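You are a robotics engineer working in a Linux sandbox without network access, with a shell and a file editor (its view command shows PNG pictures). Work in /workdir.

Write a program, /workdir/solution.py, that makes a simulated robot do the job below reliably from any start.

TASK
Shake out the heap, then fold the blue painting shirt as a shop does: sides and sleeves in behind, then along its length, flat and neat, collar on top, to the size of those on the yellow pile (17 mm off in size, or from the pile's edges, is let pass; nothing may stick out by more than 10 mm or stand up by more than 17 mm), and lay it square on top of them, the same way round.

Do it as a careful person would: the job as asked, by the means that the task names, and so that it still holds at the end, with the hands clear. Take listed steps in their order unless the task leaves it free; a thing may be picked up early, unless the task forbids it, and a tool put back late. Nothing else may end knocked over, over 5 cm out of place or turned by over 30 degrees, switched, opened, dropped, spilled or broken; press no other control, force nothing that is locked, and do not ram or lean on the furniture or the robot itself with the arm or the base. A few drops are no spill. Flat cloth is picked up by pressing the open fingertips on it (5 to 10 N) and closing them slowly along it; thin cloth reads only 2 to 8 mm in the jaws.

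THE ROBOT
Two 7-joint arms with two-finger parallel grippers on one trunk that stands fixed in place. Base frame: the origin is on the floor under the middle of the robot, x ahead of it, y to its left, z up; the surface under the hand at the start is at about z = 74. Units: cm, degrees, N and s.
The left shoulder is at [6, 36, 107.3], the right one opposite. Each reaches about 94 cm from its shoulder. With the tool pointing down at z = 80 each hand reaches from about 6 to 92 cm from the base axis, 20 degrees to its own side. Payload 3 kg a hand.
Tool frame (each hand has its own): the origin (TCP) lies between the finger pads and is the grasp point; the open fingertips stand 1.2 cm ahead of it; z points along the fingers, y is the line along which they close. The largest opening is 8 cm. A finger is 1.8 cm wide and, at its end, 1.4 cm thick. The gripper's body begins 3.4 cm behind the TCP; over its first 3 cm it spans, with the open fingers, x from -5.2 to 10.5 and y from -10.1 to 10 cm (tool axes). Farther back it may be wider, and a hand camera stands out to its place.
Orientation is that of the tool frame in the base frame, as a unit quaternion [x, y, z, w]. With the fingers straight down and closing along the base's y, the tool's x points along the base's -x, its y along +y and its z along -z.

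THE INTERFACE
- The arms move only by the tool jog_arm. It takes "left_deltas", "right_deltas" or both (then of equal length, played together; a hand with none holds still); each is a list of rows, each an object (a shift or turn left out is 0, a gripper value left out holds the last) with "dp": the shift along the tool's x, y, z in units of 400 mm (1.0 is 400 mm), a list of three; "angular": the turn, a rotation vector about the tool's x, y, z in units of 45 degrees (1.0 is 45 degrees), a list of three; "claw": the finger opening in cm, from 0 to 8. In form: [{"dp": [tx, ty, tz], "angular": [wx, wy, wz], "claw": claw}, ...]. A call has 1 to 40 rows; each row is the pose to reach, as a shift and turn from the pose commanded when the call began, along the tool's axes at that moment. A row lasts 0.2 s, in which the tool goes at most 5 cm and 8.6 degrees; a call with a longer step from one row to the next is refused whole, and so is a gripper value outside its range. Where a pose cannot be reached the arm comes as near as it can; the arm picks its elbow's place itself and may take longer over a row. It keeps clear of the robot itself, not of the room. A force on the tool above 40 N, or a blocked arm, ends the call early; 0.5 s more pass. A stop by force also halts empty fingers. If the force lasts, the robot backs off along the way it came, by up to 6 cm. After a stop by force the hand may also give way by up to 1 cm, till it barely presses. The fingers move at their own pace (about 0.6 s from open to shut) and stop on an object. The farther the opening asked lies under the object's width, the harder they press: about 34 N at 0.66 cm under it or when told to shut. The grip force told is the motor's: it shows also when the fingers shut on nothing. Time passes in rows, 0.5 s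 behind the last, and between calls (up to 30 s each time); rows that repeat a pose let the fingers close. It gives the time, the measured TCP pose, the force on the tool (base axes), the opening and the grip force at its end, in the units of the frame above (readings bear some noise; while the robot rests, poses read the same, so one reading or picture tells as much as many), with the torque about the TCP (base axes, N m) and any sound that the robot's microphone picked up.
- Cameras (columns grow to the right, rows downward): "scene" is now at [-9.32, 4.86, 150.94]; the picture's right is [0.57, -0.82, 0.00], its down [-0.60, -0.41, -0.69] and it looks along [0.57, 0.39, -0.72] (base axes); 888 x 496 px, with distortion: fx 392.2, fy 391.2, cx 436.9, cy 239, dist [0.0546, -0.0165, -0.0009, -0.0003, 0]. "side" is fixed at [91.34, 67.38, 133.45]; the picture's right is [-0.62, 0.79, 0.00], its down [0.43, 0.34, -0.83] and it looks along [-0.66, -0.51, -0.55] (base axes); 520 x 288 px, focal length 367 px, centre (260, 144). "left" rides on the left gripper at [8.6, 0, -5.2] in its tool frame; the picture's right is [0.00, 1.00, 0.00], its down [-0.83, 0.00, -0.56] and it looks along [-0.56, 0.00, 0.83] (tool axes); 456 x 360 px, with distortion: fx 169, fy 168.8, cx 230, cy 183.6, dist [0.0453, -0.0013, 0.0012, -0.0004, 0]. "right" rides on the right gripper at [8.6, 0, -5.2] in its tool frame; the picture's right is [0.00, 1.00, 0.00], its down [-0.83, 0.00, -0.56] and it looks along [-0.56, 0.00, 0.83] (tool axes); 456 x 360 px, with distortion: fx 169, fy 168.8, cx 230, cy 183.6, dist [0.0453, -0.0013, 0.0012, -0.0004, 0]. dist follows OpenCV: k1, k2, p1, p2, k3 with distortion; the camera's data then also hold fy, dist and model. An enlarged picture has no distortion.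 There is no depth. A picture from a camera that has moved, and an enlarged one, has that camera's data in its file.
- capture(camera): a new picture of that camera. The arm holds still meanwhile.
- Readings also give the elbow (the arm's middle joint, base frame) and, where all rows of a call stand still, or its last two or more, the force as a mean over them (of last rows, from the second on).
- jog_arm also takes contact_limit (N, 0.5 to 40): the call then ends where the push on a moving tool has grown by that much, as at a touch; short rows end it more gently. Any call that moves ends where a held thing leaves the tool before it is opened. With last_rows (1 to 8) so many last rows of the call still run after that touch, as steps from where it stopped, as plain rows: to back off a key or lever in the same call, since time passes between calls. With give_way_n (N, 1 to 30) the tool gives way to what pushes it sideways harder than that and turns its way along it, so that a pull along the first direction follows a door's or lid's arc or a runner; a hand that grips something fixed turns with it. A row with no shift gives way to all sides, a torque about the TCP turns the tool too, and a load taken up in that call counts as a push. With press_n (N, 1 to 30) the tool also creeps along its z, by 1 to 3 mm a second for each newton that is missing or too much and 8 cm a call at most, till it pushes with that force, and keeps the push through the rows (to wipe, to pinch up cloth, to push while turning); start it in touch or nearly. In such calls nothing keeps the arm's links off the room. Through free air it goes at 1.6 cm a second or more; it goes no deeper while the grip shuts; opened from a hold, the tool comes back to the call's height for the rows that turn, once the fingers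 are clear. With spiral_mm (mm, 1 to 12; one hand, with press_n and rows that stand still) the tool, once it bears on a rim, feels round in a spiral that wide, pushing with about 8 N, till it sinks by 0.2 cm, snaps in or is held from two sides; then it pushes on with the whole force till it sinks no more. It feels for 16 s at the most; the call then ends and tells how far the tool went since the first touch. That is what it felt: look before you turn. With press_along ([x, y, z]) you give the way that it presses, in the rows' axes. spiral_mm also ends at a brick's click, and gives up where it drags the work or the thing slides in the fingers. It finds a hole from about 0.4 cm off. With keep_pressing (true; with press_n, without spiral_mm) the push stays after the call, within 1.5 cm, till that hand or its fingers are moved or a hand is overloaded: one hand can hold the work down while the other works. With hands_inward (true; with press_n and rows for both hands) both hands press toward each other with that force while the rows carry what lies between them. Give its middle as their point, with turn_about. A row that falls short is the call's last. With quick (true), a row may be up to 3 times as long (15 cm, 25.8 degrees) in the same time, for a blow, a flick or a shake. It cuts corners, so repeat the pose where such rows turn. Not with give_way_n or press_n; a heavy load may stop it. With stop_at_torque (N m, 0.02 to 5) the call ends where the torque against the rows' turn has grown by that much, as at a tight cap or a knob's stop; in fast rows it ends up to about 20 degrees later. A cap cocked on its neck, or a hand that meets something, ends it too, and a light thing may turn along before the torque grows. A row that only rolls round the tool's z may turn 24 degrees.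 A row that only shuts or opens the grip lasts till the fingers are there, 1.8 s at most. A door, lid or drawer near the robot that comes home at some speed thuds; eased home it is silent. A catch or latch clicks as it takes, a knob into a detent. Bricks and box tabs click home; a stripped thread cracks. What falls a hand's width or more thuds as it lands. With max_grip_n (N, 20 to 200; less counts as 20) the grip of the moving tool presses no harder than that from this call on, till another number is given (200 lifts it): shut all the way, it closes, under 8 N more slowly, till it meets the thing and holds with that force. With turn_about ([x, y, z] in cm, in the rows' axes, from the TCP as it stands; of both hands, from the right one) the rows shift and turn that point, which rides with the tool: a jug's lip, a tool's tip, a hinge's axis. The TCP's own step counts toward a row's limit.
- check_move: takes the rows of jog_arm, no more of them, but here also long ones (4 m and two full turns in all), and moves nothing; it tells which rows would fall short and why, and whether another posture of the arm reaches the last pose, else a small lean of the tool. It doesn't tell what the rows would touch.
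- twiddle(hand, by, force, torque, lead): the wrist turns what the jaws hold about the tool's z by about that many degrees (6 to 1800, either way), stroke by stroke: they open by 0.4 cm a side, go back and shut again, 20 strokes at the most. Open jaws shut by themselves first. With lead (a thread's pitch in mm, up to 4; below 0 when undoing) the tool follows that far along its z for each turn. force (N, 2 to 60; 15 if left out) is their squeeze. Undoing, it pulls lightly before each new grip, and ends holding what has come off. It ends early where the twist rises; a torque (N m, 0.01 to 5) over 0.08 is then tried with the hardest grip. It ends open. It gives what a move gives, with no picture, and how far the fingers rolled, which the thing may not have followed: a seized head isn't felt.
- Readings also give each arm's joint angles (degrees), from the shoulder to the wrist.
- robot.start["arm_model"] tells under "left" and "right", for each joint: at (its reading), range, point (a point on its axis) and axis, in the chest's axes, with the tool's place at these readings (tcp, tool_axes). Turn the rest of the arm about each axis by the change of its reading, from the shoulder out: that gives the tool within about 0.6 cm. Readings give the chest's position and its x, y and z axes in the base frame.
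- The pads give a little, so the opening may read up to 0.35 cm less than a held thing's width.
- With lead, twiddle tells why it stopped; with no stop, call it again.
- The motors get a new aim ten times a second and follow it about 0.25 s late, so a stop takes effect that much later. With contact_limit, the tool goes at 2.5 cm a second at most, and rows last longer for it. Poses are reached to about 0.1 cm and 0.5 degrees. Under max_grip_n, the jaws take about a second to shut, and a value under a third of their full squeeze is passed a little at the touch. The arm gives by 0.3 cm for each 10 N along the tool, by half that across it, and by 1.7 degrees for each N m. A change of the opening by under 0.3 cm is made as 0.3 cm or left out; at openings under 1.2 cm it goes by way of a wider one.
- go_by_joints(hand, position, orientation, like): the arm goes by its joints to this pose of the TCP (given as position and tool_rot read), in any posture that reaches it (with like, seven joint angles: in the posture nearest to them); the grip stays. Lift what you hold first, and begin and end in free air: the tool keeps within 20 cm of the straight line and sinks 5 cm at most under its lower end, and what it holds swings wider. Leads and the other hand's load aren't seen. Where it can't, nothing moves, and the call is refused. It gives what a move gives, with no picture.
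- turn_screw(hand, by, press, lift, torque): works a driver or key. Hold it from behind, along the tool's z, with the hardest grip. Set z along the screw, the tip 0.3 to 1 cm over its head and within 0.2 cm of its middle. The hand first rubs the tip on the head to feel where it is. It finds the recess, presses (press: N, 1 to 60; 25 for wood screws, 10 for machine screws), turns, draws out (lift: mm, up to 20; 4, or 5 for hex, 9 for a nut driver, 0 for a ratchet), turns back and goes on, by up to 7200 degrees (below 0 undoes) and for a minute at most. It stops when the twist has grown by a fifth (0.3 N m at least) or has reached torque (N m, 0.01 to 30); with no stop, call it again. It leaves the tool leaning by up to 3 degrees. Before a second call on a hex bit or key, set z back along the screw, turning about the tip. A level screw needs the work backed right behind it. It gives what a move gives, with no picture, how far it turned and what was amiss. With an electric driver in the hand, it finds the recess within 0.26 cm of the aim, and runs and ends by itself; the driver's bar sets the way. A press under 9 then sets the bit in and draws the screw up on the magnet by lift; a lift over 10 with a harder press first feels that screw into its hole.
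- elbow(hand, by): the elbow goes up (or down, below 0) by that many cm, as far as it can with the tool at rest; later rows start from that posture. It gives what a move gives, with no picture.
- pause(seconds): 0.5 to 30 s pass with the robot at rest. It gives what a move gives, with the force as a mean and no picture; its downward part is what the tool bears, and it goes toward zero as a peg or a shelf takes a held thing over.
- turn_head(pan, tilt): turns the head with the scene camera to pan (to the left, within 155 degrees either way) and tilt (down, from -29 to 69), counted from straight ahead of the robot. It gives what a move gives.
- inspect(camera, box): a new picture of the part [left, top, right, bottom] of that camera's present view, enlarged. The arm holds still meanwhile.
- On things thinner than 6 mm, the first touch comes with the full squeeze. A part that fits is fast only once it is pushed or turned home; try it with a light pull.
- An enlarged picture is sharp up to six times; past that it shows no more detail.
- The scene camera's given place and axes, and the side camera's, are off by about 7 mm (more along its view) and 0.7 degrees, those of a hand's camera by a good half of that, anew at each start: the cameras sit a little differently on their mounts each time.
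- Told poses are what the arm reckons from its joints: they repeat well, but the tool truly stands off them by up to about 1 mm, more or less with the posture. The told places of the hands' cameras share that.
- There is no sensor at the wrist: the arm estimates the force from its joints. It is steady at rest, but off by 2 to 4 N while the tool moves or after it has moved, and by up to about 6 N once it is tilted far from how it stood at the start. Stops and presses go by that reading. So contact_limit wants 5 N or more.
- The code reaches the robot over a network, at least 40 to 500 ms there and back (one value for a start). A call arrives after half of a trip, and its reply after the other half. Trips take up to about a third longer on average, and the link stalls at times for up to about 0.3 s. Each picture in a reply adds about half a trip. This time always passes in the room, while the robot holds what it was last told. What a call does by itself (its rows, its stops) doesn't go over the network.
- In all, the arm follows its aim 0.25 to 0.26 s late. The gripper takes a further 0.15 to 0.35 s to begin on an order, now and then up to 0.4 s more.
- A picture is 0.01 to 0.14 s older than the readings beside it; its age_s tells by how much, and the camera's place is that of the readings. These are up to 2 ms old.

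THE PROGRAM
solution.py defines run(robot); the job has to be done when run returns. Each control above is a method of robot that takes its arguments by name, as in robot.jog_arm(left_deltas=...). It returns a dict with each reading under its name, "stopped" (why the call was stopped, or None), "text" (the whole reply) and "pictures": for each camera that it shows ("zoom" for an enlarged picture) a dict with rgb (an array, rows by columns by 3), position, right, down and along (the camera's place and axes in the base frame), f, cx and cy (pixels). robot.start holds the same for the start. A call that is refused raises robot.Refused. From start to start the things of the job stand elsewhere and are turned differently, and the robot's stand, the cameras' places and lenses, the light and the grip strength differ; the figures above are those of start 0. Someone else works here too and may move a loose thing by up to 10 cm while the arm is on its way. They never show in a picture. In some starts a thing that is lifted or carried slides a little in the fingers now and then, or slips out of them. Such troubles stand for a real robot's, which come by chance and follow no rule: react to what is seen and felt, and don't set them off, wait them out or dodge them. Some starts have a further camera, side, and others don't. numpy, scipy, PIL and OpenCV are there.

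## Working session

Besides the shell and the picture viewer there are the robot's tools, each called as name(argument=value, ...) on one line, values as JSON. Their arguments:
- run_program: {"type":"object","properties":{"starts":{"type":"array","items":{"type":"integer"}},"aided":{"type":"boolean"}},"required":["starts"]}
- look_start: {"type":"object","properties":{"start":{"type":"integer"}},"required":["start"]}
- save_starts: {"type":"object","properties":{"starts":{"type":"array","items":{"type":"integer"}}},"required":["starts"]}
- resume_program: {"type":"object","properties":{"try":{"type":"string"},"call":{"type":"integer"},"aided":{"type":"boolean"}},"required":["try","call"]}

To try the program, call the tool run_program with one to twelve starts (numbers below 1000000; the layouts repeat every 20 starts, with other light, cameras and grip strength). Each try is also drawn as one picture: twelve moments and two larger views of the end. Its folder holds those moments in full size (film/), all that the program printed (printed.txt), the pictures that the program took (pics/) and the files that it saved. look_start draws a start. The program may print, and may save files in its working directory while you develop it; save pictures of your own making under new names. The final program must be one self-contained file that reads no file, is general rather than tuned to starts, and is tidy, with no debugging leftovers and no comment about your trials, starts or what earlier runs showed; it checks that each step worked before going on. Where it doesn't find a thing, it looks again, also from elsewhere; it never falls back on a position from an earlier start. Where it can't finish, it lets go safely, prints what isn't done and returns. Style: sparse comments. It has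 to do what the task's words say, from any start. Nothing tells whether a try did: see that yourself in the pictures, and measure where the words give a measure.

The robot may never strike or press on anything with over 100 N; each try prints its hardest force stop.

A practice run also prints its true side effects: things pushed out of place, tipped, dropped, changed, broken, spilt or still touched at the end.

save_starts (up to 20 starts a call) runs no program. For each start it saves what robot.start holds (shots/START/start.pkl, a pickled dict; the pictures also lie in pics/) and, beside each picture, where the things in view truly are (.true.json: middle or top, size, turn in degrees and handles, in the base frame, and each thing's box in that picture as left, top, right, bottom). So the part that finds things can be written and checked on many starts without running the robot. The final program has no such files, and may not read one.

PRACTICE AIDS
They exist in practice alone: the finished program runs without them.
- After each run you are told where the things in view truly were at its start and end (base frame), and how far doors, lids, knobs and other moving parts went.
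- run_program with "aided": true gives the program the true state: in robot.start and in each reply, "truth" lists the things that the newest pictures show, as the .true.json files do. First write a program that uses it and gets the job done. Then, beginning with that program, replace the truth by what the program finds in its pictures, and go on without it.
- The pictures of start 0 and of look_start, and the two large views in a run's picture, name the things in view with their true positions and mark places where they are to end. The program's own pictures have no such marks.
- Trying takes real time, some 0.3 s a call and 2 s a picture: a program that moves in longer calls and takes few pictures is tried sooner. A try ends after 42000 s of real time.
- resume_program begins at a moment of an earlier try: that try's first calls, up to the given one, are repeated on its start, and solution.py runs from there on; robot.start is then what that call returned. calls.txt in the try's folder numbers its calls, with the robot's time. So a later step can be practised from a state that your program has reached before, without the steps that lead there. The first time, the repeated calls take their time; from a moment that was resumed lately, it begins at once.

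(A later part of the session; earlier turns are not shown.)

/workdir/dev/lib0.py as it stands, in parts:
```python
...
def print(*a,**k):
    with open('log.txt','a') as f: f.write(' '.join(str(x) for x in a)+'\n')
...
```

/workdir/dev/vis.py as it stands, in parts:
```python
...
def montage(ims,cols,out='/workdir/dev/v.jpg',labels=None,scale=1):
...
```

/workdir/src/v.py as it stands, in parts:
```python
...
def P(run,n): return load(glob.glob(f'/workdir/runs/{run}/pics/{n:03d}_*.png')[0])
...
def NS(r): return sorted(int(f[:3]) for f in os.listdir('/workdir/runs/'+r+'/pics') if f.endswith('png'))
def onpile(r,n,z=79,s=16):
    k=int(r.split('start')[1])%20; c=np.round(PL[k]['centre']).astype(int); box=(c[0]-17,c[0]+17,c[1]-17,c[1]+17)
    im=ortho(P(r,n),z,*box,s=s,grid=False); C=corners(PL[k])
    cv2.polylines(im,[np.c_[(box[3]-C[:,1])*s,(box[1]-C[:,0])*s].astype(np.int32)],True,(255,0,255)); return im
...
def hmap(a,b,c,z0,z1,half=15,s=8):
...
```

```bash
cd /workdir; cat src/b_vision.py; cat src/z_dev.py src/y_back.py src/y_place.py src/y_pat.py src/v.py src/build.sh
```

```text
# ---------------------------------------------------------------- seeing

def project(picture, points):
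    offset = points - np.asarray(picture['position'])
    depth = offset @ picture['along']
    x, y = (offset @ picture[axis] / np.maximum(depth, 1e-3) for axis in ('right', 'down'))
    k1, k2, p1, p2, k3 = picture.get('dist', np.zeros(5))
    r2 = np.minimum(x * x + y * y, 4)
    gain = 1 + r2 * (k1 + r2 * (k2 + r2 * k3))
    x, y = (x * gain + 2 * p1 * x * y + p2 * (r2 + 2 * x * x),
            y * gain + 2 * p2 * x * y + p1 * (r2 + 2 * y * y))
    pixels = np.stack([picture['f'] * x + picture['cx'],
                       picture.get('fy', picture['f']) * y + picture['cy']], -1)
    return np.where(depth[..., None] > 0, pixels, -9).astype(np.float32)


def from_above(picture, height, grid=GRID):
    """Log colours of a level plane, and where the picture shows it."""
    pixels = project(picture, np.dstack([grid, np.full(grid.shape[:2], height)]))
    seen = ((pixels >= 0) & (pixels <= np.array(picture['rgb'].shape[1::-1]) - 1)).all(-1)
    rgb = cv2.GaussianBlur(picture['rgb'], (0, 0), 0.7)
    rgb = cv2.remap(rgb, pixels, None, cv2.INTER_LINEAR, borderMode=cv2.BORDER_REPLICATE)
    return np.log(rgb.astype(np.float32) + 8), seen


def balanced(colours, where):
    """Log colours relative to the grey of the table."""
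    grey = where & (np.ptp(colours, axis=-1) < 0.3)
    return colours - np.median(colours[grey if grey.any() else where], axis=0)


def patches(mask):
    labels, count = ndi.label(mask)
    sizes = np.bincount(labels.ravel(), minlength=count + 1)
    sizes[0] = 0
    return labels, sizes


def count_spots(cloth):
    return int((patches(ndi.binary_fill_holes(cloth) & ~cloth)[1] >= 4).sum())


def find_table_front(picture):
    colours, seen = from_above(picture, TABLE)
    other = norm(balanced(colours, seen & (GRID[..., 0] > 45))) > 0.35
    beyond = ((other & seen).sum(1) > 0.7 * seen.sum(1)) & (GRID[:, 0, 0] < 45)
    if not beyond.any():
        raise Setback('the front edge of the table is not in view')
    return GRID[beyond, 0, 0].max()


def find_cloth(picture, colour, front, height=TABLE + 0.3):
    """The largest blue or yellow cloth on the table, or None."""
    colours, seen = from_above(picture, height)
    on_table = seen & (GRID[..., 0] > front + 0.5)
    if not on_table.any():
        return None
    colours = balanced(colours, on_table)
    red, green, blue = np.moveaxis(colours, -1, 0)
    if colour == 'blue':
        plain = seen & (blue - red > 0.38) & (blue > green) & (blue > np.where(on_table, -1.7, -0.6))
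    else:
        plain = on_table & (red - blue > 0.42) & (red - green < 0.3) & (red > -0.9)
    labels, sizes = patches(ndi.binary_opening(plain, iterations=2))
    if sizes.max() * CELL ** 2 < 60:
        return None
    body = labels == sizes.argmax()
    # Printed spots on the rim belong to the cloth.
    labels, sizes = patches(on_table & ~plain & (np.ptp(colours, axis=-1) > 0.25) & (colours.max(-1) > -0.5))
    spots = (sizes * CELL ** 2 < 9)[labels] & (labels > 0)
    whole = ndi.binary_closing(body | spots | plain & ndi.binary_dilation(body, iterations=3))
    whole = ndi.binary_fill_holes(ndi.binary_propagation(body, mask=ndi.binary_opening(whole) | body))
    return Shape(whole, whole & plain, seen)


class Shape:
    """A cloth seen from above; its outline runs counter-clockwise in even steps."""
    STEP = 0.25

    def __init__(self, mask, plain, seen):
        self.mask, self.plain = mask, plain
        self.points = GRID[mask]
        self.centre = self.points.mean(0)
        self.cut_off = (ndi.binary_dilation(mask, iterations=2) & ~seen & (GRID[..., 0] > 36)).any()
        contour = max(cv2.findContours(mask.astype(np.uint8), cv2.RETR_EXTERNAL, cv2.CHAIN_APPROX_NONE)[0], key=len)
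        line = ndi.gaussian_filter1d(GRID[contour[:, 0, 1], contour[:, 0, 0]], 1, axis=0, mode='wrap')
        if cv2.contourArea(line.astype(np.float32), True) < 0:
            line = line[::-1]
        line = np.vstack([line, line[:1]])
        run = np.r_[0, np.cumsum(norm(np.diff(line, axis=0)))]
        line = np.stack([np.interp(np.arange(0, run[-1], self.STEP), run, c) for c in line.T], -1)
        tangent = np.roll(line, -3, 0) - np.roll(line, 3, 0)
        self.normal = tangent[:, ::-1] * [1, -1] / np.maximum(norm(tangent), 1e-6)[:, None]
        self.outline = line + self.normal * CELL / 2

    def covers(self, points):
        cells = np.round((points - GRID[0, 0]) / CELL).astype(int)
        cells = np.clip(cells, 0, np.array(self.mask.shape) - 1)
        return self.mask[cells[..., 0], cells[..., 1]]

    def rim(self, inside, way):
        """Where a line from a point of the cloth leaves it for good."""
        line = inside + np.arange(0, 40, 0.1)[:, None] * way
        hits = np.nonzero(self.covers(line))[0]
        if not len(hits):
            raise Setback('the shirt does not lie as expected')
        return line[hits[-1]]

    def farthest(self, way):
        return self.outline[np.argmax(self.outline @ way)]

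    def side(self, facing):
        """The straight side that faces about this way: a point on it and the way it truly faces."""
        for _ in range(2):
            out = unit(facing)
            points = self.outline[(self.normal @ out > 0.92) & ((self.outline - self.centre) @ out > 0)]
            if len(points) < 20:
                raise Setback('the cloth has no straight side')
            line = cv2.fitLine(points.astype(np.float32), cv2.DIST_HUBER, 0.2, 0.01, 0.01).ravel()
            facing = near(heading(line) + 90, facing, 180)
        return line[2:].astype(float), facing

    def tip(self, score, front):
        """The outline's best point on the table, and the way into the cloth from there."""
        tip = self.outline[np.argmax(score(self.outline) - 100 * (self.outline[:, 0] < front + 1))]
        return tip, heading(self.points[norm(self.points - tip) < 5].mean(0) - tip)


class Collar:
    """Two points of an outline taken as the corners of the collar, with the shoulders beside them."""

    def __init__(self, shape, first, last):
        line = np.roll(shape.outline, -first, 0)
        count = (last - first) % len(line)
        a, b = line[0], line[count]
        width = norm(b - a)
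        self.middle, self.facing = (a + b) / 2, heading(b - a) - 90
        up, across = unit(self.facing), unit(self.facing + 90)
        depth = (a - line[:count + 1]) @ up
        bow = np.sin(np.linspace(0, np.pi, count + 1)) ** 0.7
        dip = depth @ bow / (bow @ bow)
        self.back = self.middle - up * dip
        self.misfit = ((width - 9.6) / 1.1) ** 2 + ((dip - 1.3) / 0.5) ** 2 + np.mean((depth - dip * bow) ** 2) / 0.03
        behind = self.middle - np.array([[4, 0], [8, 0], [8, 5], [8, -5], [12, 0]]) @ [up, across]
        self.misfit += 10 * (~shape.covers(behind)).sum()
        self.grips, self.flanks = [], []
        for flank, out in ((line[:-45:-1], -across), (line[count:count + 44], across)):
            end = 14
            while end < 34 and self.bulge(flank[5:end + 3]) < 0.6:
                end += 1
            way = (flank[end] - flank[5]) / norm(flank[end] - flank[5])
            slope = heading([way @ out, -way @ up])
            step = (self.middle - flank[8]) @ up
            self.misfit += ((slope - 24) / 14) ** 2 + ((step - 1.4) / 0.7) ** 2
            self.grips.append(flank[end - 1] - 1.2 * (up * (way @ out) - out * (way @ up)))
            self.flanks.append(norm(flank[end - 1] - flank[0]))
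        self.span = width - 0.8 + 0.87 * sum(self.flanks)

    @staticmethod
    def bulge(line):
        return np.abs((line - line[0]) @ unit(heading(line[-1] - line[0]) + 90)).max()


def find_collar(shape, flank, misfit):
    """The best collar whose shoulders run straight for this length, or None."""
    before, after = np.roll(shape.normal, 3, 0), np.roll(shape.normal, -3, 0)
    bend = np.arctan2(before[:, 0] * after[:, 1] - before[:, 1] * after[:, 0], (before * after).sum(1))
    corners = np.nonzero((bend > 0.4) & (bend == ndi.maximum_filter1d(bend, 9, mode='wrap')))[0]
    found = [Collar(shape, first, last) for first, last in product(corners, corners)
             if 7.5 < (last - first) % len(bend) * shape.STEP < 14]
    found = [collar for collar in found if collar.misfit < misfit and min(collar.flanks) >= flank]
    return min(found, key=lambda collar: collar.misfit, default=None)


def find_height(pictures, shape):
    """The height at which two pictures agree about the print on a cloth."""
    inner = GRID[ndi.binary_erosion(shape.mask, iterations=8)][None, ::3]
    heights = TABLE + np.arange(1, 12, 0.1)
    match = []
    for height in heights:
        tones = [from_above(picture, height, inner)[0][0] @ [-1, 0, 1] for picture in pictures]
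        match.append(np.corrcoef(*tones)[0, 1])
    return heights[np.nanargmax(match)]


class Pile:
    """The top yellow shirt; `facing` points from its fold to its collar."""

    def __init__(self, shape, top):
        self.top = top
        self.hull = cv2.convexHull(shape.outline.astype(np.float32))
        _, (a, b), angle = cv2.minAreaRect(self.hull)
        facing = angle if a > b else angle + 90
        facing = (shape.side(facing - 90)[1] + shape.side(facing + 90)[1]) / 2
        printed = GRID[ndi.binary_erosion(shape.mask, iterations=3) & ~shape.plain]
        if len(printed) and (printed.mean(0) - shape.centre) @ unit(facing) > 0:
            facing += 180
        self.facing = near(facing, 0)
        axes = np.array([unit(self.facing), unit(self.facing + 90)])
        local = shape.outline @ axes.T
        self.length, self.width = np.ptp(local, axis=0)
        self.centre = np.array([(local[:, 0].min() + local[:, 0].max()) / 2, shape.centre @ axes[1]]) @ axes

    def distance(self, point):
        return -cv2.pointPolygonTest(self.hull, (float(point[0]), float(point[1])), True)




# ================================================================ dev epilogue
import sys as _sys, time as _time, pickle as _pickle, traceback as _tb
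_T0 = _time.time()
_plain_run = run


def _where():
    f, names = _sys._getframe(2), []
    while f:
        if f.f_code.co_name not in ('run', 'work', 'jog', 'move', '<genexpr>', '<listcomp>', 'call', '<module>', 'stage', 'reaches') and f.f_globals is globals():
            names.append(f.f_code.co_name)
        f = f.f_back
    return '/'.join(names[::-1])


class Logged:
    def __init__(self, robot):
        self.r, self.start, self.Refused, self.n = robot, robot.start, robot.Refused, 0

    def __getattr__(self, name):
        def call(**kw):
            tag = _where()
            reply = getattr(self.r, name)(**kw)
            self.n += 1
            if name == 'check_move':
                if 'every row' not in reply['text']:
                    print(f'  #{self.n} CHECK {tag}: ' + reply['text'].replace('\n', ' ')[:260])
                return reply
            if name in ('capture', 'inspect'):
                print(f'  #{self.n} {name} {kw.get("camera")} {tag}')
                for t in reply.get('truth') or []:
                    if 'blue painting' in t['name']:
                        print('     truth', *(f'{k}={t.get(k)}'.replace(' ', '') for k in ('corners', 'own_corners', 'neck', 'top_z')))
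                        break
                return reply
            s = f'#{self.n} t={reply["time_s"]:.1f} r={_time.time() - _T0:.0f} {tag if name == "jog_arm" else name}'
            for h in HANDS:
                s += ' | %s %s w%.2f F%s q%s' % (h[0], np.round(reply[h + '_position'], 1).tolist(), reply[h + '_grip_width'],
                                                 np.round(reply[h + '_contact_force']).astype(int).tolist(),
                                                 np.round(reply[h + '_joint angles']).astype(int)[[2, 4, 5]].tolist())
            print(s.replace(', ', ','), reply['stopped'] or '', flush=True)
            for where, cameras in SNAP.items():
                if name == 'jog_arm' and tag.endswith(where):
                    for camera in cameras:
                        self.r.capture(camera=camera)
                        self.n += 1
                        print(f'  #{self.n} snap {camera}')
            return reply
        return call


def run(robot):
    try:
        stage(Logged(robot))
    except Exception:
        print(_tb.format_exc())


def sideviews(job):
    """Low oblique views of the finished pile."""
    pile = job.pile
    for way in (pile.facing - 90, pile.facing):
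        target = np.r_[pile.centre, pile.top]
        for yaw in (way,):
            pose = np.r_[0, 0, 0, yaw, 35 * unit(yaw), 8].astype(float)
            axes = attitude(pose)
            pose[:3] = target - 30 * axes.apply([-0.56, 0, 0.83]) - axes.apply(HAND_CAMERA)
            pose[2] = max(pose[2], pile.top + 9)
            key = {'left': pose}
            if job.arms.reaches([key]):
                job.arms.move(key, exact=False)
                job.robot.inspect(camera='left', box=[128, 90, 332, 250])


def stereo(job, centre, top):
    for side in (-1, 1):
        pose = np.r_[centre + (-4, 6 * side), top + 30, 0, -15, 0, 8].astype(float)
        pose[:3] -= attitude(pose).apply(HAND_CAMERA)
        job.arms.move(job.withdraw(), {'left': pose, 'right': PARK}, exact=False)
        job.robot.inspect(camera='left', box=[125 - 32 * side, 35, 335 - 32 * side, 205])

SNAP = {'fold_behind/pinch': HANDS, 'fold_behind/descend': ['right'], 'fold_behind': ['right'], 'lay_on_pile/pinch': HANDS, 'lay_on_pile': ['scene', 'left', 'right']}


def stage(robot):
    global count_spots
    count_spots = lambda cloth: 9
    job = Job(robot)
    job.survey()
    p = job.pile
    print('front', job.front, 'err', job.camera_error, 'pile', p.centre, p.facing, p.length, p.width, p.top)
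    shirt = job.see_shirt(WORK_AREA - (0, 4))
    collar = find_collar(shirt, 0, 16)
    print('collar', collar.middle, collar.facing, collar.misfit)
    middle, way = job.fold_sides(shirt, collar)
    job.see_pile()
    try:
        strip = job.measure_strip(middle, way)
    except Setback as s:
        print(s)
        return
    print('strip', strip)
    job.lay_on_pile(*strip)
    print(job.check_result())
    sideviews(job)

SNAP = {'lay_on_pile/pinch': HANDS, 'lay_on_pile': ['scene', 'left', 'right']}


def stage(robot):
    job = Job(robot)
    job.front, job.camera_error = 34.6, np.array([-0.07, 0.07])
    job.measure_pile(job.look(np.array([69., 7]), 36), 77.8)
    strip = job.measure_strip(np.array([60., 30]), 0)
    print('strip', strip)
    job.lay_on_pile(*strip)
    print(job.check_result())

SNAP = {}


def stage(robot):
    job = Job(robot)
    job.front = 34.6
    arms = job.arms
    c, f, top = np.array([69., 7.1]), -16, 78.2
    ahead, across = unit(f), unit(f + 90)
    keys = []
    for s, lateral in ((-2, 4.5), (2, 4.5), (6, 4.5), (6, -4.5), (2, -4.5), (-2, -4.5), (1, 0), (4.5, 0)):
        p = c + s * ahead + lateral * across
        keys += [{'left': tips_at(p, top + h, f, (0, 0), 3)} for h in (5, 1.0, 1.0, 5)]
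    arms.move(*keys)
    stereo(job, c, top + 2)
    keys = [{'left': tips_at(c + 7 * ahead + lateral * across, top + h, f + 90, (0, 0), 3), 'step': step}
            for lateral, h, step in ((13.5, 6, 4.5), (13.5, -0.7, 4), (10.6, -0.7, 1), (10.6, -0.7, 1), (12.5, 0, 2), (12.5, 6, 4))]
    arms.move(*keys)
    stereo(job, c, top + 2)
    print(job.look(c, 36)['f'])
import sys; sys.path.insert(0,'/workdir/dev')
from vis import load,ortho,montage
import glob,cv2,numpy as np
def P(run,n): return load(glob.glob(f'/workdir/runs/{run}/pics/{n:03d}_*.png')[0])
def O(run,n,z=74.3,box=(28,92,8,68),s=8): return ortho(P(run,n),z,*box,s=s)
from piles import P as PL, corners
import os
def NS(r): return sorted(int(f[:3]) for f in os.listdir('/workdir/runs/'+r+'/pics') if f.endswith('png'))
def onpile(r,n,z=79,s=16):
    k=int(r.split('start')[1])%20; c=np.round(PL[k]['centre']).astype(int); box=(c[0]-17,c[0]+17,c[1]-17,c[1]+17)
    im=ortho(P(r,n),z,*box,s=s,grid=False); C=corners(PL[k])
    cv2.polylines(im,[np.c_[(box[3]-C[:,1])*s,(box[1]-C[:,0])*s].astype(np.int32)],True,(255,0,255)); return im
from vis import project
from scipy import ndimage as ndi
def hmap(a,b,c,z0,z1,half=15,s=8):
    box=(int(c[0]-half),int(c[0]+half),int(c[1]-half),int(c[1]+half)); zs=np.arange(z0,z1,.1); S=[]
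    def hp(p,z):
        g=ortho(p,z,*box,s=s,grid=False).astype(np.float32).sum(2); g=np.log(g+10); return cv2.GaussianBlur(g,(0,0),.7)-cv2.GaussianBlur(g,(0,0),3)
    for z in zs:
        A,B=hp(a,z),hp(b,z); G=lambda x:cv2.GaussianBlur(x,(0,0),4.5)
        S.append(G(A*B)/np.sqrt(G(A*A)*G(B*B)+1e-12))
    S=np.array(S); H=zs[S.argmax(0)]; q=S.max(0)
    im=ortho(a,np.median(H[q>.4]),*box,s=s,grid=False); blue=(im[...,2].astype(int)-im[...,0]>40)
    ok=ndi.binary_erosion(blue,iterations=5)&(q>.3); H=ndi.median_filter(H,5)
    col=cv2.applyColorMap(np.clip((H-z0)/(z1-z0)*255,0,255).astype(np.uint8),cv2.COLORMAP_TURBO)[...,::-1].copy(); col[~ok]=im[~ok]//2
    col=cv2.resize(col,None,fx=2,fy=2)
    for i in range(16,H.shape[0],24):
        for j in range(16,H.shape[1],24):
            if ok[i,j]: cv2.putText(col,'%.1f'%(H[i,j]-z0),(2*j-12,2*i+4),0,.4,(0,0,0))
    return col,H[ok]
#!/bin/bash
cd /workdir/src; cat a_head.py b_vision.py c_motion.py d_job.py "$@" > /workdir/solution.py
```

```bash
cd /workdir; cat src/mock2.py; ls runs runs/020_start9 runs/020_start9/pics | head -100; nproc; free -g
```

```text
import sys, pickle, numpy as np, cv2, os, inspect as insp
from scipy.spatial.transform import Rotation as Rot
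sys.path.insert(0,'/workdir/dev')
from kin import Arm
from vis import project
from piles import P as PILES
def U(a): return np.array([np.cos(np.radians(a)),np.sin(np.radians(a))])
def H(v): return np.degrees(np.arctan2(v[1],v[0]))
NECK=[(-5.6,1.2),(-4.7,0),(-3.3,.7),(-1.5,1.15),(1.5,1.15),(3.3,.7),(4.7,0),(5.6,1.2)]
FLAT=[(-15.5,43.5),(-15,18),(-17.5,18),(-16,6),(-13.3,4.6)]+NECK+[(13.3,4.6),(16,6),(17.5,18),(15,18),(15.5,43.5)]
ONCE=[(-15.5,43.5),(-19,25),(-14.5,17.2),(-18.5,19.8),(-24.3,11.7),(-13.3,4.6)]+NECK+[(13.3,4.6),(24.3,11.7)]
AFOLD=[(-15.5,43.5),(-15,18),(-17.5,18),(-16,6),(-13.3,4.6)]+NECK+[(9.2,2.8),(9.2,43.5)]
STRIP=[(-9.2,43.5),(-9.2,2.8)]+NECK+[(9.2,2.8),(9.2,43.5)]
PACK=[(-8.6,22.3),(-9.2,1)]+NECK+[(9.2,1),(8.6,22.3)]
def place(shape,neck,facing):
    s=np.array(shape,float); return np.array(neck)+s[:,:1]*U(facing-90)-s[:,1:]*U(facing)
SPOTS=[(-6,14),(-2,14),(2,14),(6,14),(6,18),(-3,20),(1,19),(4,25),(-4,27)]
def seg(p,q,n=7): return np.linspace(p,q,n)
class Mock:
    class Refused(Exception): pass
    def __init__(s,k,wrong=False,mirror=False,verbose=False):
        s.start=pickle.load(open(f'/workdir/shots/{k}/start.pkl','rb')); s.t=0; s.k=k; s.v=verbose
        s.arm={h:Arm(h,s.start) for h in ('left','right')}; s.w={'left':8,'right':8}
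        s.poly=np.array([(46,30),(50,45),(60,48),(66,40),(60,28)],float); s.spots=[]; s.wrong=wrong; s.mirror=mirror; s.checks=0
        s.err=np.array([.3,-.25,0]); s.warn=[]; s.mingap={}
    def where(s):
        return [f.function for f in insp.stack() if f.filename.endswith('solution.py')]
    def state(s,pics={}):
        d={'stopped':None,'text':'','time_s':round(s.t,1),'pictures':pics}
        for h,a in s.arm.items():
            x,R,P,A=a.fk(a.q)
            d.update({h+'_position':x.tolist(),h+'_tool_rot':Rot.from_matrix(R).as_quat().tolist(),h+'_contact_force':[0,0,0],h+'_grip_width':s.w[h],h+'_finger_force':0,h+'_joint angles':np.degrees(a.q).round(1).tolist(),h+'_elbow':P[3].tolist()})
        return d
    def gap(s):
        pts=[];rad=[]
        for a in s.arm.values():
            x,R,P,A=a.fk(a.q); z=R[:,2]; F=x-21*z; W=F+(P[5]-F)-A[5]*((P[5]-F)@A[5]); E=P[3]-A[3]*((P[3]-P[1])@A[3])
            parts=[(seg(P[1],E),7),(seg(E,W),6.5),(seg(W,F,3),5.5),(seg(F-5*z,x-12*z),5),(seg(x-6.5*z-R[:,1]*7,x-6.5*z+R[:,1]*7),3.2),(seg(x-6*z,x-6*z+R[:,0]*8.5,3),2)]
            pts.append(np.vstack([p for p,_ in parts])); rad.append(np.concatenate([[r]*len(p) for p,r in parts]))
        return (np.linalg.norm(pts[0][:,None]-pts[1][None],axis=2)-rad[0][:,None]-rad[1][None]).min()
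    def play(s,rows,quick=False,long=False):
        n=len(next(iter(rows.values()))); assert 1<=n<=40 and all(len(r)==n for r in rows.values()),n
        o={h:s.arm[h].fk(s.arm[h].q)[:2] for h in rows}; last={h:(np.zeros(3),Rot.identity()) for h in rows}; worst={}; gap=99
        for i in range(n):
            for h,r in rows.items():
                a=s.arm[h]; dp=np.array(r[i].get('dp',[0,0,0]))*40; dr=Rot.from_rotvec(np.array(r[i].get('angular',[0,0,0]))*np.pi/4)
                m=3 if quick else 1
                if not long: assert np.linalg.norm(dp-last[h][0])<=5*m and np.degrees((last[h][1].inv()*dr).magnitude())<=8.6*m,(h,i,dp,last[h][0])
                last[h]=(dp,dr); tgt=(o[h][0]+o[h][1]@dp,Rot.from_matrix(o[h][1])*dr)
                a.q,e,an=a.path(*tgt,2) if long else a.ik(*tgt,it=25)
                if e>.3 or an>1.5: worst[h]=max(worst.get(h,(0,)),(round(float(e),1),round(float(an),1),i,np.degrees(a.q).round().tolist()))
                if 'claw' in r[i] and not long: assert 0<=r[i]['claw']<=8; s.w[h]=max(r[i]['claw'],.4)
            gap=min(gap,s.gap())
        return n,worst,gap
    def jog_arm(s,left_deltas=None,right_deltas=None,quick=False,**kw):
        rows={h:r for h,r in (('left',left_deltas),('right',right_deltas)) if r}; was=dict(s.w)
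        before={h:np.array(s.state()[h+'_position'][:2]) for h in s.arm}
        n,worst,gap=s.play(rows,quick); wh=s.where(); tag='/'.join(w for w in wh[::-1] if w not in('run','work','jog','move'))
        if worst: s.warn.append(f'SHORT {tag} {worst}')
        if gap<2: s.warn.append(f'GAP {tag} {gap:.1f}')
        s.t+=(.45 if 'press_n' in kw else .2)*n+.7+('press_n' in kw)*1.3
        st=s.state(); L,R=np.array(st['left_position'][:2]),np.array(st['right_position'][:2])
        if s.v: print(f'{s.t:6.1f} {tag:45s} n={n} gap={gap:.0f}',np.round(st['left_position'],1),np.round(st['right_position'],1))
        if 'trail' in wh and st['left_position'][2]<80: s.poly=np.array([L+(3,-2),L+(-3,2),(40,36),(43,26),(52,32)]); s.spots=[]
        if any(was[h]<1 and s.w[h]>1 for h in s.w):
            L,R=before['left'],before['right']
            if 'lay_diagonal' in wh:
                a=H(L-R); f=a-38.6-90; s.poly=place(ONCE,(0,0),f); s.poly+=R-2*U(a)-s.poly[-1]
                if s.mirror: d=(s.poly-(L+R)/2)@U(a); s.poly=s.poly-2*d[:,None]*U(a); s.mirror=False
            elif 'turn_round' in wh or ('lay_flat' in wh and 'tug' not in wh):
                f=H(L-R)-90; s.neck=((L+R)/2+4.9*U(f),f); s.set(FLAT,'lay_flat' in wh); s.wrong=False
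            elif 'tug' in wh: s.neck=(L+2.7*U(s.neck[1]),s.neck[1]); s.set(FLAT,True)
            elif 'fold_behind' in wh:
                f=H(L-R); first=not hasattr(s,'first'); s.first=1
                s.neck=(L+3.7*U(f)+(8.25 if first else -8.25)*U(f+90),f); s.set(AFOLD if first else STRIP,True)
            elif 'lay_on_pile' in wh:
                f=H(L-R)-90; s.neck=((L+R)/2+20.3*U(f),f); s.poly=place(PACK,*s.neck); s.spots=[]; s.z=79.2
        return st
    z=74.3
    def set(s,shape,spots):
        s.poly=place(shape,*s.neck); s.poly[:,0]=np.maximum(s.poly[:,0],34.2); s.spots=place(SPOTS,*s.neck) if spots else []
    def check_move(s,left_deltas=None,right_deltas=None):
        rows={h:r for h,r in (('left',left_deltas),('right',right_deltas)) if r}; q={h:a.q.copy() for h,a in s.arm.items()}
        n,worst,gap=s.play(rows,long=True); s.checks+=1
        for h in q: s.arm[h].q=q[h]
        if worst or gap<-3: s.warn.append(f'check {s.where()[2]} {worst} gap {gap:.1f}')
        return {'text':'short' if worst or gap<-3 else 'every row is in reach'}
    def turn_head(s,**k): s.t+=1; return s.state()
    def go_by_joints(s,hand,position,orientation,like=None):
        a=s.arm[hand]; a.q,e,an=a.ik(np.array(position),Rot.from_quat(orientation),np.radians(like),it=60); s.t+=2.5; s.warn.append('untwist '+hand); return s.state()
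    def shot(s,camera,box=None):
        p=dict(s.start['pictures'][camera]); p={k:(np.array(v,float) if k in('position','right','down','along') else v) for k,v in p.items()}; true=p
        if camera in s.arm:
            x,R,_,_=s.arm[camera].fk(s.arm[camera].q)
            p.update(position=x+R@[8.6,0,-5.2],right=R@[0,1,0],down=R@[-.8275,0,-.5615],along=R@[-.5615,0,.8275])
            if box:
                m=456/(box[2]-box[0]); p.pop('dist'); p.pop('fy'); p.update(f=169*m,cx=(230-box[0])*m,cy=(183.6-box[1])*m)
            true=dict(p,position=p['position']+s.err[0]*p['right']+s.err[1]*p['down'])
        im=np.full_like(p['rgb'],160)
        def fill(pts,z,c): 
            pts=np.array(pts,float); pts=np.vstack([np.linspace(a,b,8) for a,b in zip(pts,np.roll(pts,-1,0))])
            if pts.shape[1]==2: pts=np.c_[pts,np.full(len(pts),z)]
            cv2.fillPoly(im,[(project(true,pts)*16).astype(np.int32)],c,cv2.LINE_AA,4)
        ring=np.array([U(a) for a in range(0,360,45)])
        if camera in s.arm: fill([(34.5,-20),(34.5,95),(25,95),(25,-20)],74,(150,100,50))
        t=PILES[s.k]; f=t['yaw']+90; n=np.array(t['centre'][:2])+11.15*U(f)
        fill(place(PACK,n,f),77.1,(220,180,60))
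        for q in place(SPOTS[:7],n,f): fill(q+ring*.9,78.2,(230,230,230))
        if 'take_shoulders' in s.where():
            st=s.state(); L,R=np.array(st['left_position']),np.array(st['right_position']); v=(L-R)/np.linalg.norm(L-R)
            fill([L+3*v,R-3*v,R-3*v-[0,0,40],L+3*v-[0,0,40]],0,(25,60,120))
            if not s.wrong:
                for u,d in SPOTS: fill([(L+R)/2+(u+a)*v-[0,0,d-4+b] for a,b in ring],0,(150,150,60))
        else:
            fill(s.poly,s.z,(75,125,195))
            for q in s.spots: fill(q+ring*.8,s.z,(230,220,100))
        p['rgb']=im; s.t+=.3; s.last=im
        return p
    def capture(s,camera): return s.state({camera:s.shot(camera)})
    def inspect(s,camera,box): return s.state({'zoom':s.shot(camera,box)})
if __name__=='__main__':
    g={}; exec(compile(open('/workdir/solution.py').read(),'solution.py','exec'),g)
    os.makedirs('/tmp/mock',exist_ok=True); os.chdir('/tmp/mock')
    for k in sys.argv[2:]:
        m=Mock(int(k),'w' in sys.argv[1],'m' in sys.argv[1],'v' in sys.argv[1]); print('== start',k); g['run'](m)
        print('   time',round(m.t),'checks',m.checks); [print('   ',w[:230]) for w in [w for w in m.warn if "g" in sys.argv[1] or not w.startswith("GAP")][:12]]
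runs:
002_start0
003_start0
003_start1
003_start10
003_start11
003_start2
003_start3
003_start4
003_start5
003_start6
003_start7
003_start8
003_start9
004_start9
005_start9
006_start9
007_start9
008_start9
009_start9
010_start9
011_start9
012_start9
013_start9
014_start9
015_start9
016_start9
017_start9
018_start9
019_start9
020_start9

runs/020_start9:
calls.txt
film
film.png
pics
printed.txt
solution.py

runs/020_start9/pics:
156_zoom.json
156_zoom.png
160_zoom.json
160_zoom.png
162_zoom.json
162_zoom.png
165_zoom.json
165_zoom.png
168_zoom.json
168_zoom.png
170_zoom.json
170_zoom.png
2
               total        used        free      shared  buff/cache   available
Mem:               3           0           3           0           0           3
Swap:              0           0           0
```

```bash
cd /workdir/src; cat > /tmp/a.py <<'E'
from v import *
r='020_start9'; n=NS(r); print(n)
h1,H1=hmap(P(r,n[1]),P(r,n[2]),(69,7),78.2,83.2); h2,H2=hmap(P(r,n[3]),P(r,n[4]),(69,7),78.2,83.2)
montage([onpile(r,n[-1]),h1,h2],3)
E
PYTHONPATH=. python3 /tmp/a.py; sed -n 1,60p /workdir/dev/vis.py; tail -30 /workdir/runs/020_start9/printed.txt
```

```text
import numpy as np, cv2, pickle, json
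from PIL import Image
def project(pic, P):
    d = np.asarray(P,float)-np.asarray(pic['position'])
    z = d@np.asarray(pic['along']); zz=np.maximum(z,1e-3)
    x = d@np.asarray(pic['right'])/zz; y = d@np.asarray(pic['down'])/zz
    if 'dist' in pic:
        k1,k2,p1,p2,k3 = pic['dist']; r2=np.minimum(x*x+y*y,6)
        g=1+k1*r2+k2*r2**2+k3*r2**3
        x,y = x*g+2*p1*x*y+p2*(r2+2*x*x), y*g+p1*(r2+2*y*y)+2*p2*x*y
    u=pic['f']*x+pic['cx']; v=pic.get('fy',pic['f'])*y+pic['cy']
    return np.stack([np.where(z>0,u,-9),np.where(z>0,v,-9)],-1)
def ortho(pic,z=74,x0=15,x1=100,y0=-30,y1=110,s=8,grid=True):
    X,Y=np.meshgrid(x1-np.arange((x1-x0)*s)/s,y1-np.arange((y1-y0)*s)/s,indexing='ij')
    uv=project(pic,np.stack([X,Y,np.full_like(X,z)],-1)).astype(np.float32)
    im=cv2.remap(np.ascontiguousarray(pic['rgb']),uv[...,0],uv[...,1],cv2.INTER_CUBIC)
    if grid:
        for x in range(-(-x0//10)*10,x1,10):
            for y in range(-(-y0//10)*10,y1,10):
                cv2.drawMarker(im,(int((y1-y)*s),int((x1-x)*s)),(255,0,0),cv2.MARKER_CROSS,7,1)
            cv2.putText(im,str(x),(2,int((x1-x)*s)+4),0,.4,(255,0,0))
        for y in range(-(-y0//10)*10,y1,10): cv2.putText(im,str(y),(int((y1-y)*s)-8,12),0,.4,(255,0,0))
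    return im
def load(path):
    if path.endswith('.pkl'): return pickle.load(open(path,'rb'))['pic']
    p=json.load(open(path[:-4]+'.json')); p['rgb']=np.array(Image.open(path).convert('RGB')); return p
def montage(ims,cols,out='/workdir/dev/v.jpg',labels=None,scale=1):
    ims=[cv2.resize(np.ascontiguousarray(i),None,fx=scale,fy=scale,interpolation=cv2.INTER_AREA) if scale!=1 else np.ascontiguousarray(i).copy() for i in ims]
    w=max(i.shape[1] for i in ims);h=max(i.shape[0] for i in ims)
    M=np.zeros((h*((len(ims)+cols-1)//cols),w*cols,3),np.uint8)
    for k,i in enumerate(ims):
        if labels: cv2.putText(i,str(labels[k]),(4,i.shape[0]-6),0,.5,(0,0,0),3);cv2.putText(i,str(labels[k]),(4,i.shape[0]-6),0,.5,(255,255,0),1)
        M[k//cols*h:k//cols*h+i.shape[0],k%cols*w:k%cols*w+i.shape[1]]=i
    Image.fromarray(M).save(out,quality=88)
#1 t=216.5 r=138  | l [73.2,5.9,84.4] w2.97 F[-1,0,1] q[23,-22,55] | r [62.0,-19.9,100.0] w7.96 F[0,0,0] q[10,-2,53] 
#2 t=219.4 r=145 stereo | l [72.1,1.8,101.9] w8.00 F[-1,2,1] q[20,-11,103] | r [62.1,-19.9,100.0] w7.96 F[0,-1,0] q[10,-2,53] 
  #3 inspect left stereo
     truth corners=[[56.4,1.1,79.9],[75.7,-3.4,78.9],[80.5,15.8,77.7],[60.1,18.0,80.3]] own_corners=[[73.1,1.3,78.9],[76.0,13.1,78.9],[74.1,5.6,78.3],[72.7,4.9,78.3]] neck=[79.5,5.5,78.6] top_z=81.3
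#4 t=221.1 r=150 stereo | l [71.9,13.1,102.9] w8.00 F[-1,-2,0] q[11,-2,91] | r [62.0,-20.0,100.0] w7.96 F[0,0,0] q[10,-2,53] 
  #5 inspect left stereo
     truth corners=[[56.4,1.1,79.9],[75.7,-3.4,78.9],[80.5,15.8,77.7],[60.1,18.0,80.3]] own_corners=[[73.1,1.3,78.9],[76.0,13.1,78.9],[74.1,5.6,78.3],[72.7,4.9,78.3]] neck=[79.5,5.5,78.6] top_z=81.3
#6 t=226.1 r=201  | l [79.2,17.3,85.4] w2.95 F[-1,1,1] q[-4,4,57] | r [61.9,-20.0,100.0] w7.96 F[-1,0,-1] q[10,-2,53] 
#7 t=229.4 r=209 stereo | l [72.7,3.3,102.0] w7.96 F[-1,0,0] q[7,-1,107] | r [62.0,-20.0,100.0] w7.96 F[-1,0,0] q[10,-2,53] 
  #8 inspect left stereo
     truth corners=[[56.4,1.1,79.9],[75.7,-3.4,78.9],[80.8,14.8,78.1],[60.1,18.0,80.3]] own_corners=[[73.1,1.3,78.9],[75.9,12.9,78.9],[74.1,5.6,78.3],[72.6,4.9,78.3]] neck=[79.5,5.5,78.6] top_z=81.3
#9 t=232.6 r=218 stereo | l [72.0,13.2,103.1] w7.96 F[0,1,1] q[-61,47,102] | r [62.0,-20.0,100.0] w7.96 F[-1,-1,0] q[10,-2,53] 
  #10 inspect left stereo
     truth corners=[[56.4,1.1,79.9],[75.7,-3.4,78.9],[80.8,14.8,78.1],[60.1,18.0,80.3]] own_corners=[[73.1,1.3,78.9],[75.9,12.9,78.9],[74.1,5.6,78.3],[72.6,4.9,78.3]] neck=[79.5,5.5,78.6] top_z=81.3
#11 t=234.4 r=224 look | l [70.3,9.2,102.2] w7.96 F[-1,0,1] q[-57,47,107] | r [62.0,-20.0,100.0] w7.96 F[-1,0,0] q[10,-2,53] 
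  #12 inspect left look
     truth corners=[[56.4,1.1,79.9],[75.7,-3.4,78.9],[80.8,14.8,78.1],[60.1,18.0,80.3]] own_corners=[[73.1,1.3,78.9],[75.9,12.9,78.9],[74.1,5.6,78.3],[72.6,4.9,78.3]] neck=[79.5,5.5,78.6] top_z=81.3
279.7Traceback (most recent call last):
  File "/tmp/a.py", line 1, in <module>
    from v import *
  File "/workdir/src/v.py", line 2, in <module>
    from vis import load,ortho,montage
  File "/workdir/dev/vis.py", line 1, in <module>
    import numpy as np, cv2, pickle, json
ModuleNotFoundError: No module named 'cv2'
```

```bash
cd /workdir/src; python3 - < /tmp/a.py
```

```text
[156, 160, 162, 165, 168, 170]
```

View /workdir/dev/v.jpg

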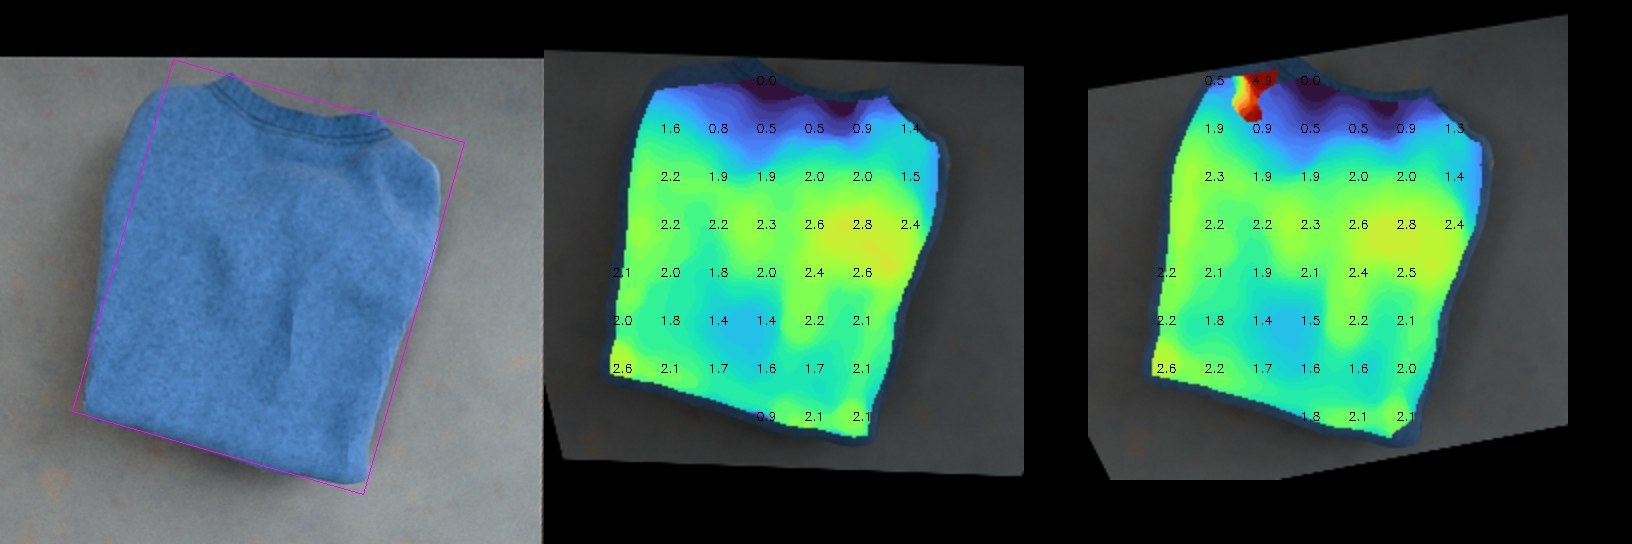

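```bash
cd /workdir/runs; for r in 015_start9 016_start9; do echo == $r; ls $r/pics | grep png | tr '\n' ' '; echo; grep -v truth $r/printed.txt | cut -c1-190 | sed -n 1,60p; done; diff <(sed -n '/def fold_behind/,/def strip_site/p' 015_start9/solution.py) <(sed -n '/def fold_behind/,/def strip_site/p' 016_start9/solution.py);  diff <(sed -n '/def fold_sides/,/def measure_strip/p' 015_start9/solution.py) <(sed -n '/def fold_sides/,/def measure_strip/p' 016_start9/solution.py)
```

```text
== 015_start9
083_zoom.png 088_zoom.png 092_zoom.png 093_left.png 095_zoom.png 098_zoom.png 102_right.png 104_left.png 105_right.png 108_right.png 111_zoom.png 115_right.png 117_left.png 118_right.png 120_right.png 124_zoom.png 126_zoom.png 
#1 t=111.0 r=3 turn_head | l [66.4,42.0,110.3] w8.00 F[-3,0,0] q[8,-4,96] | r [34.9,-4.9,100.0] w8.00 F[-1,-1,0] q[39,16,50] 
#2 t=115.8 r=13 survey/look | l [54.8,42.0,113.2] w8.00 F[0,1,1] q[8,4,58] | r [56.5,-17.1,100.0] w8.00 F[0,0,0] q[27,-2,51] 
#3 t=117.8 r=19 survey/look | l [50.6,42.0,114.3] w8.00 F[-1,1,1] q[-2,2,48] | r [62.0,-20.0,100.0] w8.00 F[-2,0,0] q[24,-6,54] 
  #4 inspect left survey/look
#5 t=122.5 r=29 survey/look | l [59.9,42.0,114.3] w8.00 F[-2,0,1] q[14,-2,83] | r [62.0,-20.0,100.1] w8.00 F[0,1,1] q[24,-6,54] 
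#6 t=124.5 r=34 survey/look | l [63.5,42.0,114.3] w8.00 F[-2,1,1] q[11,-4,99] | r [62.0,-20.0,100.0] w8.00 F[-1,0,0] q[24,-5,54] 
  #7 inspect left survey/look
  #8 capture left survey/wide_views
#9 t=128.9 r=47 survey/look | l [70.1,9.7,102.3] w8.00 F[-1,0,1] q[20,-6,96] | r [62.0,-19.9,100.0] w8.00 F[-1,-1,0] q[24,-6,54] 
  #10 inspect left survey/look
front 34.599999999999966 err [-0.09196679  0.12822285] pile [69.05803593  7.14003523] -16.287354 22.805381741494244 19.03447440022596 77.4
#11 t=132.8 r=55 see_shirt/look | l [66.5,37.7,114.3] w8.00 F[-2,1,0] q[13,-5,102] | r [62.0,-20.1,100.0] w8.00 F[-2,0,1] q[24,-6,54] 
  #12 inspect left see_shirt/look
collar [81.7830071  37.89147857] -4.392709606202928 6.005475517379088
#14 t=138.4 r=80 fold_sides/fold_behind/descend | l [78.2,29.5,76.2] w3.46 F[-2,0,1] q[12,-14,46] | r [39.1,31.8,76.3] w3.79 F[-1,0,1] q[30,-36,39] 
  #15 snap right
#16 t=140.7 r=119 fold_sides/fold_behind/pinch | l [78.4,29.5,75.5] w0.38 F[-1,1,9] q[12,-14,45] | r [40.7,32.1,75.6] w0.32 F[-2,0,10] q[29,-35,40] 
  #17 snap left
  #18 snap right
#19 t=146.0 r=230 fold_sides/fold_behind | l [78.2,21.2,76.0] w0.36 F[-1,0,2] q[12,-13,49] | r [40.1,20.9,76.2] w0.30 F[-1,-1,1] q[30,-36,28] 
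  #20 snap right
#21 t=148.2 r=263 fold_sides/fold_behind/release | l [78.1,19.2,84.0] w3.46 F[-2,0,2] q[13,-12,55] | r [38.0,20.9,84.3] w3.49 F[-1,-1,2] q[37,-32,33] 
#22 t=151.9 r=270 fold_sides/see_shirt/look | l [66.2,32.0,114.3] w7.96 F[-1,0,0] q[13,-3,102] | r [62.0,-19.9,100.0] w8.00 F[-1,0,1] q[32,-8,54] 
  #23 inspect left fold_sides/see_shirt/look
#25 t=157.2 r=285 fold_sides/fold_behind/descend | l [77.8,37.7,76.2] w3.46 F[-2,1,0] q[9,-11,44] | r [39.0,36.9,76.2] w3.83 F[-1,-1,1] q[33,-37,49] 
  #26 snap right
#27 t=160.0 r=329 fold_sides/fold_behind/pinch | l [77.9,37.6,75.5] w0.38 F[-3,1,9] q[9,-10,43] | r [40.5,37.2,75.5] w0.32 F[-2,0,9] q[33,-36,50] 
  #28 snap left
  #29 snap right
#30 t=164.0 r=391 fold_sides/fold_behind | l [78.3,38.1,76.1] w0.38 F[0,0,2] q[8,-9,45] | r [40.9,37.5,76.2] w0.32 F[-1,-1,1] q[32,-34,47] 
  #31 snap right
#32 t=166.2 r=422 fold_sides/fold_behind/release | l [78.2,40.1,84.0] w3.46 F[0,1,0] q[8,-8,51] | r [38.8,37.5,84.2] w3.52 F[-1,0,1] q[34,-33,48] 
#33 t=170.1 r=434 see_pile/look | l [70.4,9.2,102.2] w7.98 F[-2,1,-1] q[15,-3,97] | r [61.8,-20.1,100.2] w7.96 F[-2,-1,0] q[32,-7,54] 
  #34 inspect left see_pile/look
#35 t=172.3 r=440 measure_strip/see_shirt/look | l [65.4,29.2,114.4] w7.98 F[-3,0,1] q[14,-2,101] | r [62.0,-20.0,100.0] w7.96 F[-1,0,0] q[31,-8,54] 
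  #36 inspect left measure_strip/see_shirt/look
the sides are not folded to the size of the pile
== 016_start9
083_zoom.png 088_zoom.png 092_zoom.png 093_left.png 095_zoom.png 098_zoom.png 101_right.png 104_left.png 105_right.png 107_right.png 111_zoom.png 
#1 t=111.0 r=3 turn_head | l [66.4,42.0,110.3] w8.00 F[-3,0,0] q[8,-4,96] | r [34.9,-4.9,100.0] w8.00 F[-1,0,0] q[39,16,50] 
#2 t=115.8 r=12 survey/look | l [54.9,42.0,113.2] w8.00 F[0,1,1] q[8,4,58] | r [56.5,-17.0,100.0] w8.00 F[0,0,0] q[27,-2,51] 
#3 t=117.8 r=18 survey/look | l [50.6,42.0,114.3] w8.00 F[-1,2,1] q[-2,2,48] | r [62.0,-20.1,100.0] w8.00 F[-2,0,0] q[24,-6,54] 
  #4 inspect left survey/look
#5 t=122.5 r=29 survey/look | l [60.0,42.0,114.3] w8.00 F[-1,0,2] q[14,-1,83] | r [62.0,-20.0,100.0] w8.00 F[0,0,0] q[24,-6,54] 
#6 t=124.5 r=34 survey/look | l [63.4,42.0,114.3] w8.00 F[-2,1,0] q[11,-4,99] | r [62.0,-20.0,100.0] w8.00 F[0,0,0] q[24,-5,54] 
  #7 inspect left survey/look
  #8 capture left survey/wide_views
#9 t=127.9 r=44 survey/look | l [70.5,9.3,102.4] w8.00 F[-1,0,1] q[20,-6,97] | r [62.0,-19.9,100.0] w8.00 F[-1,0,1] q[24,-5,54] 
  #10 inspect left survey/look
front 34.599999999999966 err [-0.05798844  0.01273205] pile [68.91040554  7.0453824 ] -16.332031 22.7884502089979 19.033381254936756 77.3
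#11 t=130.9 r=51 see_shirt/look | l [66.4,38.0,114.3] w8.00 F[0,-1,1] q[14,-5,102] | r [62.0,-20.0,100.0] w8.00 F[-2,0,0] q[24,-6,54] 
  #12 inspect left see_shirt/look
collar [81.56825356 37.95142549] -4.2789032644498235 6.221861683699888
#14 t=136.6 r=80 fold_sides/fold_behind/descend | l [77.7,29.2,76.2] w3.46 F[-1,0,0] q[12,-14,46] | r [38.8,32.9,76.4] w3.79 F[-1,0,0] q[30,-36,40] 
  #15 snap right
#16 t=138.9 r=114 fold_sides/fold_behind/pinch | l [77.9,29.4,75.5] w0.40 F[-1,2,8] q[12,-14,45] | r [40.4,33.1,75.6] w0.36 F[-4,0,9] q[29,-35,41] 
  #17 snap left
  #18 snap right
#19 t=144.3 r=195 fold_sides/fold_behind | l [78.1,21.2,76.0] w0.39 F[-3,2,0] q[12,-13,48] | r [40.2,20.9,76.2] w0.33 F[-1,0,1] q[31,-37,28] 
  #20 snap right
#21 t=146.4 r=226 fold_sides/fold_behind/release | l [78.1,19.2,83.9] w3.49 F[-1,1,0] q[12,-12,54] | r [38.2,20.9,84.2] w3.52 F[-1,0,0] q[37,-32,33] 
#22 t=150.1 r=234 fold_sides/see_shirt/look | l [66.3,31.9,114.2] w8.00 F[-1,1,0] q[13,-3,101] | r [61.9,-20.0,100.1] w8.00 F[-1,-1,0] q[34,-8,54] 
  #23 inspect left fold_sides/see_shirt/look
Traceback (most recent call last):
  File "solution.py", line 947, in run
    stage(Logged(robot))
    ~~~~~^^^^^^^^^^^^^^^
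  File "solution.py", line 980, in stage
    middle, way = job.fold_sides(shirt, collar)
                  ~~~~~~~~~~~~~~^^^^^^^^^^^^^^^
  File "solution.py", line 772, in fold_sides
    raise Setback('the first side is not folded in')
<run_path>.Setback: the first side is not folded in

1c1
<     def fold_behind(self, shirt, line, goal, side, height, inward):
---
>     def fold_behind(self, shirt, line, goal, side, heights, inward):
5,6c5,6
<         hem = shirt.rim(line[0], -along) + 3.3 * along
<         shoulder = shirt.rim(line[1], along) - 1.3 * along
---
>         hem = shirt.rim(np.mean(line, axis=0), -along) + 3.3 * along
>         shoulder = shirt.rim(np.mean(line, axis=0), along) - 1.3 * along
16,18c16,19
<         def hold(point, lift, way, twist, right, left=0):
<             return {'right': self.carry('right', point, TABLE + lift, way + twist, right * unit(way + 90)),
<                     'left': self.carry('left', point + span * unit(way), TABLE + lift, way, left * unit(way + 90))}
---
>         def hold(point, lifts, way, twist, right, left=0):
>             far = point + np.sqrt(span ** 2 - (lifts[1] - lifts[0]) ** 2) * unit(way)
>             return {'right': self.carry('right', point, TABLE + lifts[0], way + twist, right * unit(way + 90)),
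>                     'left': self.carry('left', far, TABLE + lifts[1], way, left * unit(way + 90))}
21c22
<             for low, (right, left) in product((10, 20, 27), ((45, 10), (45, -20), (60, 0))):
---
>             for low, (right, left) in product((10, 20, 27), ((15, 0), (45, 10), (45, -20))):
26,30c27,32
<                         hold(hem - out, 3, way, twist, low + 4),
<                         hold((hem + top) / 2, 0.7 * height, (way + top_way) / 2, twist, (low + right) / 2, left / 2),
<                         hold(top, height, top_way, twist, right, left),
<                         dict(hold(end - 6 * out, 4.5, end_way, twist, low + 10), step=3),
<                         dict(hold(end, 1.3, end_way, twist, low), step=2)]
---
>                         hold(hem - out, (3, 3), way, twist, low),
>                         hold((hem + top) / 2, 0.75 * np.array(heights), (way + top_way) / 2, twist,
>                              (low + right) / 2, left / 2),
>                         hold(top, heights, top_way, twist, right, left),
>                         dict(hold(end - 7 * out, (4, 5), end_way, twist, low), step=3),
>                         dict(hold(end, (1.3, 1.3), end_way, twist, low), step=2)]
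13,14c13,16
<         line = [hem + 8 * along - (width / 2 - 1.3) * across, collar.middle - 10 * along - (width / 2 - 0.9) * across]
<         self.fold_behind(shirt, line, lambda *_: (corner + 3.3 * unit(site) + 1.2 * unit(site + 90), site), -1, 24, 27)
---
>         # The sides go in farther at the hem, so that the lower half will lie hidden under the upper.
>         line = [hem - (width / 2 - 2.3) * across, collar.middle - (width / 2 - 0.4) * across]
>         goal = corner + 3.3 * unit(site) + 1.2 * unit(site + 90), site
>         self.fold_behind(shirt, line, lambda *_: goal, -1, (16, 24), 27)
22,24c24,26
<         line = [point - 13 * along + (width - 1.6) * across, point + 13 * along + (width - 1) * across]
<         self.fold_behind(shirt, line, lambda hem, way: (hem + 0.5 * across, way), 1, 16, 15)
<         return point + width / 2 * across, facing + 90
---
>         line = [point - 20 * along + (width - 4.2) * across, point + 20 * along + (width - 0.2) * across]
>         self.fold_behind(shirt, line, lambda hem, way: (hem + 0.5 * across, way), 1, (12, 18), 15)
>         return point + width / 2 * across, facing + 92
```

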